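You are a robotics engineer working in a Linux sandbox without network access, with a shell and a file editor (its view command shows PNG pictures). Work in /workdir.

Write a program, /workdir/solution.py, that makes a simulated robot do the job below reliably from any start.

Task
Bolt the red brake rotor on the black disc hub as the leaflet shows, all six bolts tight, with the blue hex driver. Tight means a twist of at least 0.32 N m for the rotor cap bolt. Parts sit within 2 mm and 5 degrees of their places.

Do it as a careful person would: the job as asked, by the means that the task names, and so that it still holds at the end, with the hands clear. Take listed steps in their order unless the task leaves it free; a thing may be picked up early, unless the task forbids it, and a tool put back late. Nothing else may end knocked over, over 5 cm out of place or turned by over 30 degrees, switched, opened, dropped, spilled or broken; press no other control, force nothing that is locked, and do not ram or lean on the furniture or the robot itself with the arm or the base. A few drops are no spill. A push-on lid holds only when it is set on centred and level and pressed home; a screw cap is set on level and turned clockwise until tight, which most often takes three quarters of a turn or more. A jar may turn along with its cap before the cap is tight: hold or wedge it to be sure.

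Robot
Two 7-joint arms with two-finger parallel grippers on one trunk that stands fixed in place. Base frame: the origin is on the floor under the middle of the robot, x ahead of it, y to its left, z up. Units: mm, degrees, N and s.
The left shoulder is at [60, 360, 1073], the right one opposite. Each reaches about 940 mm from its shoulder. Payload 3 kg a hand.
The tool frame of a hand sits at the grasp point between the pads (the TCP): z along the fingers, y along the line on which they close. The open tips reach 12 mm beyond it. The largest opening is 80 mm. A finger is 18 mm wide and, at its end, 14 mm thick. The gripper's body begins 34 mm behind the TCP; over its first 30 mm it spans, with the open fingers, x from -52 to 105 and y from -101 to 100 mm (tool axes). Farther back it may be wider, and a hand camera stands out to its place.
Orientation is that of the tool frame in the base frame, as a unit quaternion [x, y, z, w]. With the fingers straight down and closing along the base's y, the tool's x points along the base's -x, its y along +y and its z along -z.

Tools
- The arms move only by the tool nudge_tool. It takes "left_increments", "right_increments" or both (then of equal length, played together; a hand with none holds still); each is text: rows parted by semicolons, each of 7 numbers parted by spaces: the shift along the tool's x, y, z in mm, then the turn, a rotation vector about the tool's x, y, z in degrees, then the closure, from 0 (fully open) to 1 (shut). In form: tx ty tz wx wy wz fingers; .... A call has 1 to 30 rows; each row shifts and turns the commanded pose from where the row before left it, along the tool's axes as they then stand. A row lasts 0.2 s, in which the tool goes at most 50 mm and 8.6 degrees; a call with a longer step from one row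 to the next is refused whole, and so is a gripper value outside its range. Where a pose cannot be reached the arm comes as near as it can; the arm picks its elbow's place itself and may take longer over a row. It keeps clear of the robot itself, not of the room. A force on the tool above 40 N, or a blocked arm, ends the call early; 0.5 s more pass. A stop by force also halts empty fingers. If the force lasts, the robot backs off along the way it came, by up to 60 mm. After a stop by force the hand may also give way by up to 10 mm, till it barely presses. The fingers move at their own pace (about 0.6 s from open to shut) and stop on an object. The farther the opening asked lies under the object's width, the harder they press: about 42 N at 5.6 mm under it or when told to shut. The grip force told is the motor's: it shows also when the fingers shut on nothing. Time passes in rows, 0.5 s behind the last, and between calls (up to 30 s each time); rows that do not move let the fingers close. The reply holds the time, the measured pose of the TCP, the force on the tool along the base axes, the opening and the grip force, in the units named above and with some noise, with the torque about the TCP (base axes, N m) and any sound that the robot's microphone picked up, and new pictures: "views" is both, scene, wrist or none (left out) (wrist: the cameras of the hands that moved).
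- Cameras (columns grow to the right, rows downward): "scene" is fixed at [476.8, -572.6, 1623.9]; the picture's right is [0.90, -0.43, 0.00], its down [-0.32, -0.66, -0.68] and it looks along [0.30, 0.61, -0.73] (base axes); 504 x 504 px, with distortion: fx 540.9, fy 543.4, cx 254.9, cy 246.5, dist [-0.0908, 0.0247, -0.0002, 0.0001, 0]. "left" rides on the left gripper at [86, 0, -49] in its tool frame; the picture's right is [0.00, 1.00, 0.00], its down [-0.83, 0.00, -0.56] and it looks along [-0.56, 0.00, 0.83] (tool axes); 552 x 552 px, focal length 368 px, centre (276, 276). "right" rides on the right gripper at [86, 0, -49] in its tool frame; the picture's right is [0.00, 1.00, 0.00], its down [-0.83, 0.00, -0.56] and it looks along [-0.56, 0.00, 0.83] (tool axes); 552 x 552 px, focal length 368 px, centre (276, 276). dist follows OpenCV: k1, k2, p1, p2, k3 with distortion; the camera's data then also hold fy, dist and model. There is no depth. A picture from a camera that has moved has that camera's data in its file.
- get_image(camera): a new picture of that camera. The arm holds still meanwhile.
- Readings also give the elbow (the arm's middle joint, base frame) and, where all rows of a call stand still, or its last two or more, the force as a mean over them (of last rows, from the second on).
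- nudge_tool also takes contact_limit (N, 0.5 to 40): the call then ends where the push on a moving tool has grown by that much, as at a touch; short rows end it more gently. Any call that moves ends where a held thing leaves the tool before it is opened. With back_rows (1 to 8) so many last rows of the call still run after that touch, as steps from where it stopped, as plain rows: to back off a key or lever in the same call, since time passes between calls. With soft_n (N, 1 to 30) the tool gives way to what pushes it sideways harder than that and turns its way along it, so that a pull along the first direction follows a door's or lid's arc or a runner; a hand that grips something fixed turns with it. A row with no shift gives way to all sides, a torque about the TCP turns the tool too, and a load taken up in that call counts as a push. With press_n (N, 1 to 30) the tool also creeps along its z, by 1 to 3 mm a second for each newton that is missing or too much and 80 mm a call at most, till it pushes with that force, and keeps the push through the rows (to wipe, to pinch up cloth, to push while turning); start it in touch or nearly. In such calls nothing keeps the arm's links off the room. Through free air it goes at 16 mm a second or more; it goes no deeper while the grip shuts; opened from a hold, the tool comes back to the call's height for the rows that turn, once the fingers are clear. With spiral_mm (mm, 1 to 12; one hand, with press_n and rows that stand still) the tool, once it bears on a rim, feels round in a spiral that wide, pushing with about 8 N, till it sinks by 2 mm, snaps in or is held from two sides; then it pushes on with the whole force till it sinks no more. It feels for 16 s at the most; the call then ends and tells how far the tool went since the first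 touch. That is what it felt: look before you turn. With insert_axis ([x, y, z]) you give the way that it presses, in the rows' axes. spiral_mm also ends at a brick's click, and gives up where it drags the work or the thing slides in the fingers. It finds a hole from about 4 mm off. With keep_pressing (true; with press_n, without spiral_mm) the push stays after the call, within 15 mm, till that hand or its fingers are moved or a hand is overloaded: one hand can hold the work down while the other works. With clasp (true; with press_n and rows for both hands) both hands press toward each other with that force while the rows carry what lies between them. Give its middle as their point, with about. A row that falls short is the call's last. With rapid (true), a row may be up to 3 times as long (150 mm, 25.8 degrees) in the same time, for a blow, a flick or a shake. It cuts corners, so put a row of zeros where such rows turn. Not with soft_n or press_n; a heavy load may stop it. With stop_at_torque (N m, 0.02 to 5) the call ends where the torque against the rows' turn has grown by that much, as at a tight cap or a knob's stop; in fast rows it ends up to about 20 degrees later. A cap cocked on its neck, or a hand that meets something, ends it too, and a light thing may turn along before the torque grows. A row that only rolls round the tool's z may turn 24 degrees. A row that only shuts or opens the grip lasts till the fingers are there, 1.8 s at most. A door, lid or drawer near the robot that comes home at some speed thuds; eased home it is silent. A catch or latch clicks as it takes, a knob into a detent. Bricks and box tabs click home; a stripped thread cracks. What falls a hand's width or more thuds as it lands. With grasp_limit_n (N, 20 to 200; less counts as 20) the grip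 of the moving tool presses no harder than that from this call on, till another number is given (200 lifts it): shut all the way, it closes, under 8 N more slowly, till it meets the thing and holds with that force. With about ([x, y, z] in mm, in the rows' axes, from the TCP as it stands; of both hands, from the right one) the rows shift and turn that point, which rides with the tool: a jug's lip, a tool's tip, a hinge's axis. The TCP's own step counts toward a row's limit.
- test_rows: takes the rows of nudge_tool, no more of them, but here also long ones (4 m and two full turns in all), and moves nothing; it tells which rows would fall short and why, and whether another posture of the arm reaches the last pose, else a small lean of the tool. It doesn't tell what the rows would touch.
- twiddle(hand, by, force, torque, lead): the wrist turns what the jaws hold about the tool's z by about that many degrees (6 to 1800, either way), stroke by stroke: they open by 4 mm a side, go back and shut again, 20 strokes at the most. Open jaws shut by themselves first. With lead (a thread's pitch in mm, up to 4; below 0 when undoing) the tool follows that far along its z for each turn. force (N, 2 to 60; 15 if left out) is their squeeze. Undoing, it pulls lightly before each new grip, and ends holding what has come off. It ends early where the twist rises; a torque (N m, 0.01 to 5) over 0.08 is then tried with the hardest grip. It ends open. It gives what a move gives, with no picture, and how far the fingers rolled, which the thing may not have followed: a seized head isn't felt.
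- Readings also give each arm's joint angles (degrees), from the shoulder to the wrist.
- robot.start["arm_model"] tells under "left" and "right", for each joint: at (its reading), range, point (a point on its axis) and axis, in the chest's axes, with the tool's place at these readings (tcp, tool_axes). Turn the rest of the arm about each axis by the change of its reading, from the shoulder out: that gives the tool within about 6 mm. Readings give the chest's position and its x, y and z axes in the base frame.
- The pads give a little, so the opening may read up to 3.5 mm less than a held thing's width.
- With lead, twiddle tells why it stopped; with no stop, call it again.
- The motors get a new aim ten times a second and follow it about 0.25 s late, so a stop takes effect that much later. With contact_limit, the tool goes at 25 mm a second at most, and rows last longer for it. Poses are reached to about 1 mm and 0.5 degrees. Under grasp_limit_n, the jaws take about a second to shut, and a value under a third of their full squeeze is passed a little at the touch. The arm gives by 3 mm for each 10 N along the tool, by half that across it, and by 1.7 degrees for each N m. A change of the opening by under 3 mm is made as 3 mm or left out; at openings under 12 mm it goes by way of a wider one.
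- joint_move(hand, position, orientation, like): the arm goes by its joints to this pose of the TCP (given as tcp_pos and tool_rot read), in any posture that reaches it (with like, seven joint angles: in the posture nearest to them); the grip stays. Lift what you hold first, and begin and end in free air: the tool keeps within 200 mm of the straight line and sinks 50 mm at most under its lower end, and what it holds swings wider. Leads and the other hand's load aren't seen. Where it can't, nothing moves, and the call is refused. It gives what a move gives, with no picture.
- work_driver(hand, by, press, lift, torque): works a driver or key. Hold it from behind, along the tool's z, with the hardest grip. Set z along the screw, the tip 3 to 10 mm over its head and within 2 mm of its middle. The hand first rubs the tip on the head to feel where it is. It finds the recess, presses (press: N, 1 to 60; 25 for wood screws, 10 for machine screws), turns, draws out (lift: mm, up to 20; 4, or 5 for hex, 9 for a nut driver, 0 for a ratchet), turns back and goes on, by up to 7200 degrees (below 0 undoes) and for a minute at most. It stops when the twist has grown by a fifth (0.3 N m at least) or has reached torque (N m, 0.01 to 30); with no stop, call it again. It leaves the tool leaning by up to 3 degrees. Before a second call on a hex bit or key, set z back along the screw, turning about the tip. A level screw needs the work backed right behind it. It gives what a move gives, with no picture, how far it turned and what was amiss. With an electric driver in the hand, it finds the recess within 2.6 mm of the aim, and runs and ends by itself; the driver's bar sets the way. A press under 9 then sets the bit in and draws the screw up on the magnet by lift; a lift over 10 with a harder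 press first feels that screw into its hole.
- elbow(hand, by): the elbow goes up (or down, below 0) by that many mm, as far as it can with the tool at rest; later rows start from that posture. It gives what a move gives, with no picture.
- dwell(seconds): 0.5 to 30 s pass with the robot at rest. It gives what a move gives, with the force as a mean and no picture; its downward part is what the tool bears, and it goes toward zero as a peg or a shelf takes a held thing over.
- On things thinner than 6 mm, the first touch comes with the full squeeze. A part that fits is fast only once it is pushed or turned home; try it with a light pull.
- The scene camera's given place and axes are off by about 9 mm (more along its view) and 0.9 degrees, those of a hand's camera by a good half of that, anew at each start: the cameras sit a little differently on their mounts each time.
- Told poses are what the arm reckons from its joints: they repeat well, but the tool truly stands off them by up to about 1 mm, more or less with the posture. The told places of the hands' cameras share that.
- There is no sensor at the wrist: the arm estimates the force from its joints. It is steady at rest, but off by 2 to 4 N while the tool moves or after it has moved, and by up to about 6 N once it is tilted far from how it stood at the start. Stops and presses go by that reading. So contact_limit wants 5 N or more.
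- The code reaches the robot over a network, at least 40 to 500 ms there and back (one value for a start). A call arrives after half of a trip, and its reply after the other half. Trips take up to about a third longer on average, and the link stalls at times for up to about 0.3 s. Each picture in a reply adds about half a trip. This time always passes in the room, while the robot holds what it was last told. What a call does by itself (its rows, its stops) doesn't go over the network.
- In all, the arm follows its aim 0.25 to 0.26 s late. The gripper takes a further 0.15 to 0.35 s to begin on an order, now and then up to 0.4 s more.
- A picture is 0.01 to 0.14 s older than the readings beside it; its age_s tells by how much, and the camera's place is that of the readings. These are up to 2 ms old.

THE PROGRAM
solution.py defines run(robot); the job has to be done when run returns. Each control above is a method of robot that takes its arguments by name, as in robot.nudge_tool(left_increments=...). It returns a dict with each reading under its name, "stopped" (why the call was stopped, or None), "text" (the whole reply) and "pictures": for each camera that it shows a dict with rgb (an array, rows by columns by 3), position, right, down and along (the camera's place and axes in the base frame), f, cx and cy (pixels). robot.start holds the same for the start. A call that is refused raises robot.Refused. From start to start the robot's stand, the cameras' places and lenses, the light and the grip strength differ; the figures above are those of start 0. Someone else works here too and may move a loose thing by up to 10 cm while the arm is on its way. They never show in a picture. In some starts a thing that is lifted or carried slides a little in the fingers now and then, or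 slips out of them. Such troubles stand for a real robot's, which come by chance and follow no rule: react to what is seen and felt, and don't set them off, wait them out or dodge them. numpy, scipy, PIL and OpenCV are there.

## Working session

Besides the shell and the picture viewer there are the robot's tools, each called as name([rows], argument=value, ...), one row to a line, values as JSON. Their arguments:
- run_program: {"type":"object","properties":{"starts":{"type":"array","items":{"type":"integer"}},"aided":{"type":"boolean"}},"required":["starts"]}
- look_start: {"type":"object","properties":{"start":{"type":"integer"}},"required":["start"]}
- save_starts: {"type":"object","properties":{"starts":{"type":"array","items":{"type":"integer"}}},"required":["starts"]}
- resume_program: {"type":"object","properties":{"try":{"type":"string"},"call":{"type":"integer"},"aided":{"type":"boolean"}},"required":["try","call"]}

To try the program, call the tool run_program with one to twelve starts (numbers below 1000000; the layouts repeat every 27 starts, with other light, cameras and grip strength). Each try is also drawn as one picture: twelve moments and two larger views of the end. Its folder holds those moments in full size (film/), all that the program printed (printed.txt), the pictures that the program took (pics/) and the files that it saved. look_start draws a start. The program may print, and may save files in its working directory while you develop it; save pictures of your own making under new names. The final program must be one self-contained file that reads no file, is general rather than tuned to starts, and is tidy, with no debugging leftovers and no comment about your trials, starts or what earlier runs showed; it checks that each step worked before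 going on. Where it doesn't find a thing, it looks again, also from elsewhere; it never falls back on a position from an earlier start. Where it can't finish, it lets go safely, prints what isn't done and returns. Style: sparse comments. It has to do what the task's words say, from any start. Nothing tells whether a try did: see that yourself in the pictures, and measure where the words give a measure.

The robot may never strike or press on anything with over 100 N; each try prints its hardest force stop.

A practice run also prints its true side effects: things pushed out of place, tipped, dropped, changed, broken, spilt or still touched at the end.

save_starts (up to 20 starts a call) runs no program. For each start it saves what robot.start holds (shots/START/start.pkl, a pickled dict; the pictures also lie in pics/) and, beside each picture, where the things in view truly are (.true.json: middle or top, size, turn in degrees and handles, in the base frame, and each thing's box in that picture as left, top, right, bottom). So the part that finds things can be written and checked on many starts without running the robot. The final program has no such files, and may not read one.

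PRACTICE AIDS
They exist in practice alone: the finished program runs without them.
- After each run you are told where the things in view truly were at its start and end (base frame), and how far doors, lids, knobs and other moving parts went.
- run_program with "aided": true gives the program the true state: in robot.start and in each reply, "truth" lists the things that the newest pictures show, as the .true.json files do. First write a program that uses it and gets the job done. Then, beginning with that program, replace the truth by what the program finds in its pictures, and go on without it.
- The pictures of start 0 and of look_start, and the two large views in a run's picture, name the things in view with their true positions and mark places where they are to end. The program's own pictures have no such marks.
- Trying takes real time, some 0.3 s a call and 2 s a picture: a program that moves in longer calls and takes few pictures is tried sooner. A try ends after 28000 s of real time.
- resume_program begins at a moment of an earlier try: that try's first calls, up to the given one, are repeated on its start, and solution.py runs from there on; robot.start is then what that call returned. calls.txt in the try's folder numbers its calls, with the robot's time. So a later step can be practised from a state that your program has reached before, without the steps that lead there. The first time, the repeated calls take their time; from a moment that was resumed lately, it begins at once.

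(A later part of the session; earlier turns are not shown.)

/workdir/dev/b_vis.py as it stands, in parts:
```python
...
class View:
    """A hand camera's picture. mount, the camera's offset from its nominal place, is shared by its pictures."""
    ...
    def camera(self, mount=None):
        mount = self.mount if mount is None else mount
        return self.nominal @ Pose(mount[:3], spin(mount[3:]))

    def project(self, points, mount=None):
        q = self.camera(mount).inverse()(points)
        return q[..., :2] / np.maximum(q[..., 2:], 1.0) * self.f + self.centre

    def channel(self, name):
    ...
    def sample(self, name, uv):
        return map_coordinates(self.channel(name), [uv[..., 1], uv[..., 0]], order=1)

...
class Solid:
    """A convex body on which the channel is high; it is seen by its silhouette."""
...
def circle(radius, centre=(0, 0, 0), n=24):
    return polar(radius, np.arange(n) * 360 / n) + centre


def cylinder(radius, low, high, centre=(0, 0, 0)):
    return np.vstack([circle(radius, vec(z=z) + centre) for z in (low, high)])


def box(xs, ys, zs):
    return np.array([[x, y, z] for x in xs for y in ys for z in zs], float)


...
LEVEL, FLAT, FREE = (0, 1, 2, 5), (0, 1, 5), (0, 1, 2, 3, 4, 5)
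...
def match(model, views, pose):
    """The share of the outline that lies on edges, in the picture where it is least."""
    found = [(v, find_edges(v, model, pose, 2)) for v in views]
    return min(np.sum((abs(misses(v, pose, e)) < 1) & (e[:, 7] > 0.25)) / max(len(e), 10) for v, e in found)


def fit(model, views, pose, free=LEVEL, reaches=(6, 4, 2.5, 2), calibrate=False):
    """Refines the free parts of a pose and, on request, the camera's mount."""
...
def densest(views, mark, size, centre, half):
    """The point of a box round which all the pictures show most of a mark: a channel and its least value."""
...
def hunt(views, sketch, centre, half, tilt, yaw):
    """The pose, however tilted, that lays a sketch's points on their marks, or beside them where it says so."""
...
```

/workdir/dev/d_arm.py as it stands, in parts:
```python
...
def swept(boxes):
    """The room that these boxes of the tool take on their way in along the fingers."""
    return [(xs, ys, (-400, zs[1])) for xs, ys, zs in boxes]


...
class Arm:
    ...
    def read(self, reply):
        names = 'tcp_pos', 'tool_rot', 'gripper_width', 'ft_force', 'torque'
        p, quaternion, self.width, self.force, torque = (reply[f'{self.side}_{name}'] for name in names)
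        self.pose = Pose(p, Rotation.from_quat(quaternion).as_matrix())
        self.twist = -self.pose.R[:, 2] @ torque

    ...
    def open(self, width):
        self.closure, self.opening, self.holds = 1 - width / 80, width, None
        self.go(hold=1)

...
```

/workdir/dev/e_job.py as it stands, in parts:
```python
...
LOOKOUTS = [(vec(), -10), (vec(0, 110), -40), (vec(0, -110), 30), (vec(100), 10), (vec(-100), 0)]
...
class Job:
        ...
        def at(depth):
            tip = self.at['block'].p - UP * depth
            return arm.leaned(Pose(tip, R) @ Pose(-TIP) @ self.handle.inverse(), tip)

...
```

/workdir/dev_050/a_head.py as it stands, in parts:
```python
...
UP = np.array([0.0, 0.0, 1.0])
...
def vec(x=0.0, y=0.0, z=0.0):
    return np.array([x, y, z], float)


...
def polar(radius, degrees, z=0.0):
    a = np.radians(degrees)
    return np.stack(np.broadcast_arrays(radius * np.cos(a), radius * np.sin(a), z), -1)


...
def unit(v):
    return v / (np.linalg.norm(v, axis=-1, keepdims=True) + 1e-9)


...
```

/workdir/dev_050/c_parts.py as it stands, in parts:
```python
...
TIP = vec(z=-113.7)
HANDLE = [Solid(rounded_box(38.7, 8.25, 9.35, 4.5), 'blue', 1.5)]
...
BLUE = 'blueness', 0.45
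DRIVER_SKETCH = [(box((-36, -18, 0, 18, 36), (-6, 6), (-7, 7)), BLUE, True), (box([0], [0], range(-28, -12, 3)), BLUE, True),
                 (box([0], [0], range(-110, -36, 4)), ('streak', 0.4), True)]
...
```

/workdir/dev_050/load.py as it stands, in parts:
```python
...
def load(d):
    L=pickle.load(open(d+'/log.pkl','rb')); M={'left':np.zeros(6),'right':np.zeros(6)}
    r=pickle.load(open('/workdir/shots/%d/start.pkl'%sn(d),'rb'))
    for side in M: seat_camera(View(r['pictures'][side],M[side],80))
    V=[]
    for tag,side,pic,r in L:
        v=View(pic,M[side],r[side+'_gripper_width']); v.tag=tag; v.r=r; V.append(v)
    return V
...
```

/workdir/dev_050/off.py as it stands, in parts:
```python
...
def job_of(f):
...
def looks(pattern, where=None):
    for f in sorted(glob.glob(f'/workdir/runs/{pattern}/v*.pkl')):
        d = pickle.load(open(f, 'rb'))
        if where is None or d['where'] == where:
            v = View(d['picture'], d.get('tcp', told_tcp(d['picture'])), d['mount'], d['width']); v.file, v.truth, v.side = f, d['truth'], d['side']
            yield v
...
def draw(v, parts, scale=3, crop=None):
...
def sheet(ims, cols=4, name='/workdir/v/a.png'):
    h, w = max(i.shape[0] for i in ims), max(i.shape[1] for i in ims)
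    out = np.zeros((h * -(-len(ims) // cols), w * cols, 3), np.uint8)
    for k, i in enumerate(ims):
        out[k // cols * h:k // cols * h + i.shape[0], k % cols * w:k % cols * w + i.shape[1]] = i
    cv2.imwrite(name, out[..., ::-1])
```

```bash
cd /workdir; cat > dev/t65.py <<'E'
exec(open('/workdir/dev/off.py').read())
import time
sets = pickle.load(open('/tmp/boltsets.pkl', 'rb'))
def view_of(f):
    d = pickle.load(open(f, 'rb')); return View(d['picture'], d['tcp'], d['mount'], d['width'])
SAT, BASE, D = map(float, sys.argv[1:4])
A = np.arange(7.5, 360, 15)
# local frame: x sideways, y toward the camera, z along the bolt
RIMS = [(3.95, 6.3), (2.2, 6.5), (3.95, 1.5), (2.1, -6.4)]
P = np.vstack([polar(r, A[::1 if r > 3 else 2], z) for r, z in RIMS] + [box((-4, 4), [0], np.arange(2, 6.5)), box((-2.35, 2.35), [0], np.arange(-5.5, 1))])
T = np.vstack([polar(1, A[::1 if r > 3 else 2] + 90) for r, z in RIMS] + [np.tile(UP, (24, 1))])
def cost_of(views, p):
    ims = [np.log(cv2.GaussianBlur(v.rgb, (0, 0), 0.7) + 15) for v in views]
    def cost(x):
        c, a = p + x[:3].T, polar(np.sin(np.radians(x[3])), x[4], np.cos(np.radians(x[3])))
        total = 0
        for v, im in zip(views, ims):
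            eye = unit(v.camera().p - p)
            n = unit(np.cross(eye, a)); R = np.stack([n, np.cross(a, n), a], 1)
            facing = (a @ eye)[:, None]; side = np.sqrt(1 - facing ** 2) + 1e-6
            uv = v.project(P @ R + c[:, None]); t = v.project((P + .1 * T) @ R + c[:, None]) - uv
            length = np.linalg.norm(t, axis=2); across = D * (t / length[..., None])[..., ::-1] * [1, -1]
            plus, minus = (cv2.remap(im, *np.float32(uv + k * across).transpose(2, 0, 1), cv2.INTER_LINEAR) for k in (1, -1))
            strength = np.minimum(np.linalg.norm(plus - minus, axis=2) / SAT, 1) - BASE
            # hidden where a short way toward the eye is inside the head or the shank
            hidden = False
            for k in (0.5, 2, 4, 7):
                r, z = np.hypot(P[:, 0], P[:, 1] + k * side), P[:, 2] + k * facing
                hidden = hidden | (abs(z) < 6.5) & (r < np.where(z > 1.5, 3.9, 2.05))
            total = total + np.sum(strength * ~hidden * length / length.max(1, keepdims=True), 1)
        return -total / len(views)
    return cost
rng = np.random.default_rng(0); bad = []; margins = []
for k, s in enumerate(sets):
    views = [view_of(f) for f in s['views']]
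    t = time.time()
    p = s['centre'] + rng.uniform(-2, 2, 3)
    cost = cost_of(views, p)
    rs = [differential_evolution(cost, [(-4, 4)] * 3 + [tl, (0, 360)], maxiter=30, popsize=30, tol=0, recombination=0.9, seed=0, polish=False, updating='deferred', vectorized=True) for tl in ((0, 1), (179, 180), (70, 80))]
    b = min(rs, key=lambda r: r.fun)
    f = np.array([-r.fun for r in rs]); i = 0 if s['tilt'] < 20 else 1 if s['tilt'] > 150 else 2
    margins.append(f[i] - np.delete(f, i).max()); err = np.linalg.norm(p + b.x[:3] - s['centre'])
    if margins[-1] < 1.5 or err > 1.6: print(k, s['tilt'], s['centre'][2], '%.0f' % b.x[3], p + b.x[:3] - s['centre'], f, 'BAD' * int(abs(b.x[3] - s['tilt']) > 20), '%.1fs' % (time.time() - t), flush=True)
    bad.append(f[i])
print('median margin', np.median(margins), 'scores', np.percentile(bad, [0, 10, 50]))
E
(python3 dev/t65.py 0.5 0.45 1.0 > /tmp/o1 &  python3 dev/t65.py 0.9 0.3 1.0 > /tmp/o2; wait); cat /tmp/o1 /tmp/o2
```

```text
4 0.0 939.0 0 [-0.46 -0.9  -1.79] [27.82 13.81  8.  ]  1.1s
6 0.0 939.0 0 [ 0.19  0.34 -1.6 ] [19.91  5.83  1.61]  1.2s
60 0.0 815.0 1 [ 0.18 -1.61 -1.04] [24.96  9.14 11.6 ]  1.2s
62 0.0 939.0 1 [ 0.58 -1.5  -2.2 ] [19.78  6.5   4.92]  1.2s
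median margin 9.12342803233774 scores [ 8.72 11.55 18.2 ]
4 0.0 939.0 1 [-0.43 -0.89 -1.58] [26.77 11.28  8.46]  1.1s
45 0.0 825.0 1 [-0.04 -0.55 -1.51] [6.86 0.48 2.05]  1.3s
60 0.0 815.0 1 [ 0.18 -1.57 -0.96] [23.31  6.33  9.26]  1.3s
62 0.0 939.0 1 [ 0.53 -1.43 -2.12] [16.94  5.32  3.48]  1.2s
64 75.0 803.0 75 [-0.3  -1.52 -0.66] [10.33  9.42 17.94]  1.2s
median margin 8.353854279692587 scores [ 4.16  7.38 14.88]
```

```bash
cd /workdir; cat > dev/t66.py <<'E'
exec(open('/workdir/dev/off.py').read())
import time
from scipy.ndimage import maximum_filter
sets = pickle.load(open('/tmp/boltsets.pkl', 'rb'))
MODE, NV, KTH = sys.argv[1], eval(sys.argv[2]), int(sys.argv[3])
def glint(v):
    steel = np.log(cv2.GaussianBlur(v.rgb, (0, 0), 0.8).min(2) + 15)
    if MODE == 'ring':
        ring = np.zeros((25, 25), np.uint8); cv2.circle(ring, (12, 12), 12, 1)
        g = cv2.GaussianBlur(steel, (0, 0), 2.5) - cv2.dilate(cv2.GaussianBlur(steel, (0, 0), 1.5), ring)
        return cv2.dilate(np.clip(g, 0, .4), np.ones((5, 5)))
    if MODE == 'lines':
        op = 0
        for a in range(0, 180, 15):
            k = np.zeros((25, 25), np.uint8); d = np.int32(np.round(polar(12, a)[:2])); cv2.line(k, tuple(12 + d), tuple(12 - d), 1)
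            op = np.maximum(op, cv2.morphologyEx(steel, cv2.MORPH_OPEN, k))
        return cv2.GaussianBlur(np.clip(steel - op - .1, 0, .5), (0, 0), 3)
ranks = []; ims = []
for d in sorted(glob.glob('runs/051_start*')):
    mine = [s for s in sets if s['start'] == d[-3:]]
    if not mine: continue
    job = job_of(glob.glob(d + '/state_*swept.pkl')[0])
    first = min(int(s['views'][0][-7:-4]) for s in mine)
    views = [v for v in looks(d[5:]) if first - 6 <= int(v.file[-7:-4]) < first]
    views = [views[i] for i in NV]
    rack, hub = job.at['rack'], job.at['hub']
    xs, ys = np.arange(-55, 150, 2.5), np.arange(-140, 330, 2.5)
    zs = np.r_[np.arange(-24, 12, 3.), np.arange(108, 117, 3.)]
    grid = rack(box(xs, ys, zs))
    for v in views: v.cache['g'] = glint(v) * v.channel('free')
    vals = np.sort([v.sample('g', v.project(grid)) for v in views], 0)[::-1]
    score = np.sqrt(vals[:KTH]).mean(0) ** 2 if MODE == 'ring' else np.prod(vals[:KTH], 0) ** (1 / KTH)
    r = np.hypot(*(grid - hub.p).T[:2])
    score *= np.where(grid[:, 2] > job.board + 80, (r < 82) & (r > 14), r > 70)
    peaks = []
    for _ in range(30):
        i = np.argmax(score); peaks.append((grid[i], score[i])); score[np.linalg.norm(grid - grid[i], axis=1) < 12] = 0
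    isb = [min(np.linalg.norm(p - s['centre']) for s in mine) < 14 for p, _ in peaks]
    out = []
    for s in mine:
        k = next((k for k, (p, _) in enumerate(peaks) if np.linalg.norm(p - s['centre']) < 9), None)
        if s['r'] < 80 and s['centre'][2] < 900: continue
        rank = 99 if k is None else k - sum(isb[:k])
        ranks.append(rank); out.append('%d/z%d:%s' % (rank, s['centre'][2], '-' if k is None else '%.2f' % peaks[k][1]))
    print(d[-3:], *out, 'false', *['%s %.2f' % ((p - hub.p).round(), sc) for (p, sc), b in zip(peaks, isb) if not b][:2])
    if len(ims) < 6 and d[-3:] in ('175', '176', '185'):
        ims += [views[0].rgb.astype(np.uint8), np.dstack([np.uint8(np.clip(views[0].cache['g'] * 1000, 0, 255))] * 3)]
print(np.bincount(np.minimum(ranks, 5)))
sheet(ims, 2)
E
python3 dev/t66.py ring '[0,1,2,3]' 3 | tail -1; python3 dev/t66.py lines '[0,1,2,3]' 2 | tail -1; python3 dev/t66.py lines '[0,1,2,3,4,5]' 4 | tail -1;  python3 dev/t66.py lines '[0,1,2,3]' 3
```

```text
[52  1  0  1  0  6]
[43  6  3  2  1  5]
[54  1  1  0  0  4]
175 0/z830:0.19 0/z812:0.23 0/z939:0.28 0/z812:0.23 false [ 7. 15.  4.] 0.11 [ 14. -20.  10.] 0.07
176 0/z939:0.14 0/z812:0.28 0/z812:0.28 0/z833:0.22 0/z815:0.30 0/z815:0.24 false [ -6. -13.  11.] 0.11 [10. 12.  5.] 0.08
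177 0/z825:0.16 99/z803:- 0/z812:0.30 0/z812:0.34 99/z803:- 0/z812:0.28 false [  16. -100. -103.] 0.15 [ -2. -16.  11.] 0.10
178 0/z825:0.20 0/z833:0.20 0/z812:0.29 0/z815:0.30 0/z812:0.28 false [-10.  11.   5.] 0.09 [ -5. -14.  11.] 0.08
179 0/z825:0.14 2/z825:0.09 0/z815:0.17 0/z936:0.19 0/z815:0.26 0/z812:0.28 false [ 7. 13.  4.] 0.13 [ -5. -14.  10.] 0.10
180 0/z825:0.22 0/z812:0.22 0/z815:0.16 0/z812:0.22 0/z812:0.28 0/z812:0.26 false [ -29. -137. -103.] 0.12 [ -42. -137.  -94.] 0.12
181 0/z815:0.33 99/z812:- 0/z815:0.21 0/z815:0.33 0/z815:0.29 0/z812:0.27 false [ -8. -12.  11.] 0.13 [10. 10.  5.] 0.10
182 0/z825:0.20 0/z825:0.21 0/z825:0.19 0/z825:0.22 0/z830:0.22 0/z825:0.25 false [ -2. -15.  12.] 0.12 [  38. -207. -120.] 0.08
183 0/z939:0.20 0/z939:0.22 0/z812:0.27 0/z825:0.23 0/z825:0.25 false [  1. -17.   5.] 0.12 [ -19. -154. -103.] 0.06
184 0/z825:0.25 0/z825:0.23 0/z830:0.25 0/z812:0.28 0/z825:0.21 false [ 8. 12.  4.] 0.14 [ -8. -13.  10.] 0.10
185 0/z815:0.34 0/z939:0.15 0/z815:0.32 99/z803:- 0/z815:0.23 false [  8. -98. -97.] 0.15 [ -2. -15.  11.] 0.13
[55  0  1  0  0  4]
```

```bash
cd /workdir; cat > dev/t67.py <<'E'
exec(open('/workdir/dev/off.py').read())
import time
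ims = []
DRIVER = HANDLE + [Solid(cylinder(5, -28, -14), 'blue', 2), Solid(cylinder(2.1, TIP[2], -36), 'gloom', 2)]
for s in (175, 176, 178, 179, 180, 181, 184):
    vs = list(looks(f'051_start{s}', 'look_at'))
    t = [t for v in vs[-4:] for t in v.truth if 'blue hex' in t['name']][-1]
    job = job_of(glob.glob(f'runs/051_start{s}/state_*driver_dropped.pkl')[0])
    c = vec(job.at['rack'].p[0] + 80, job.at['rack'].p[1], job.board + 60)
    far = [densest(vs[i:i + 2], BLUE, 15, c + LOOKOUTS[k + 1][0], (240, 240, 72)) for k, i in enumerate((-7, -6))]
    views = vs[-4:]
    t0 = time.time()
    guess = densest(views, BLUE, 15, np.array(t['centre'], float), (64, 64, 40))
    h = hunt(views, DRIVER_SKETCH, guess.p, 25, 110, 100)
    ms = [match(HANDLE, [v], h) for v in views]
    pose = fit(DRIVER, views, h, FREE, (6, 4, 3, 2))
    print(s, t['centre'], t['tilt'], 'far', far, 'g', guess, 'h', h, 'fit', pose, 'centre', pose(vec(z=-52.2)) - t['centre'], 'tip', pose(TIP), np.array([match(DRIVER, [v], pose) for v in views]), '%.1fs' % (time.time() - t0))
    ims += [draw(v, [(DRIVER, pose)], 2, (pose(vec(z=-50)), 110)) for v in views[1:3]]
sheet(ims, 4)
E
python3 dev/t67.py
```

```text
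175 [783.0, -42.0, 827.0] 85 far [<759.64 -0.40 843.77 y0.00 t0.00>, <759.64 -20.40 851.77 y0.00 t0.00>] g <767.00 6.00 827.00 y0.00 t0.00> h <772.11 12.05 830.23 y15.99 t85.33> fit <771.55 8.72 830.18 y14.69 t85.29> centre [ 0.25  0.03 -1.11] tip [ 797.04 -101.69  820.84] [0.45 0.8  0.61 0.76] 1.6s
176 [760.0, -135.0, 837.0] 90 far [<759.43 -82.14 828.56 y0.00 t0.00>, <759.43 -78.14 836.56 y0.00 t0.00>] g <744.00 -87.00 837.00 y0.00 t0.00> h <743.26 -83.30 834.36 y18.57 t88.85> fit <745.02 -85.21 837.04 y17.32 t89.84> centre [ 0.56 -0.04  0.19] tip [ 778.87 -193.76  837.36] [0.75 0.66 0.82 0.63] 1.5s
178 [722.0, -66.0, 825.0] 77 far [<714.18 -16.45 828.09 y0.00 t0.00>, <706.18 -20.45 828.09 y0.00 t0.00>] g <698.00 -26.00 833.00 y0.00 t0.00> h <704.90 -17.68 834.67 y18.36 t76.45> fit <705.76 -18.06 835.61 y17.98 t76.87> centre [ 0.26 -0.15 -1.25] tip [ 741.7  -122.8   809.78] [0.51 0.72 0.66 0.48] 1.7s
179 [698.0, -170.0, 871.0] 2 far [<702.33 -167.79 916.51 y0.00 t0.00>, <702.33 -171.79 916.51 y0.00 t0.00>] g <698.00 -170.00 911.00 y0.00 t0.00> h <696.95 -170.27 923.02 y90.12 t2.58> fit <696.65 -170.39 922.55 y90.35 t2.04> centre [ 0.51 -0.36 -0.61] tip [ 700.7  -170.33  808.93] [0.43 0.74 0.39 0.65] 1.5s
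180 [732.0, -96.0, 820.0] 93 far [<703.44 -56.12 820.42 y0.00 t0.00>, <703.44 -52.12 820.42 y0.00 t0.00>] g <708.00 -56.00 820.00 y0.00 t0.00> h <712.54 -46.15 817.52 y21.72 t88.08> fit <712.81 -47.54 818.03 y22.04 t87.41> centre [0.39 0.12 0.38] tip [ 755.45 -152.82  823.15] [0.52 0.64 0.78 0.67] 1.5s
181 [769.0, -144.0, 825.0] 77 far [<775.86 -97.89 836.61 y0.00 t0.00>, <775.86 -93.89 836.61 y0.00 t0.00>] g <769.00 -96.00 833.00 y0.00 t0.00> h <777.74 -93.43 834.78 y-7.38 t76.86> fit <776.85 -94.13 836.68 y-8.25 t76.36> centre [ 0.12 -0.27 -0.64] tip [ 760.   -203.33  809.86] [0.65 0.63 0.61 0.59] 1.7s
184 [798.0, -103.0, 837.0] 90 far [<760.22 -66.40 843.93 y0.00 t0.00>, <768.22 -70.40 843.93 y0.00 t0.00>] g <782.00 -55.00 837.00 y0.00 t0.00> h <785.98 -52.61 836.59 y15.29 t89.69> fit <784.98 -53.50 836.69 y15.34 t89.85> centre [ 0.79 -0.84 -0.17] tip [ 815.06 -163.15  837.  ] [0.63 0.73 0.81 0.75] 1.5s
```

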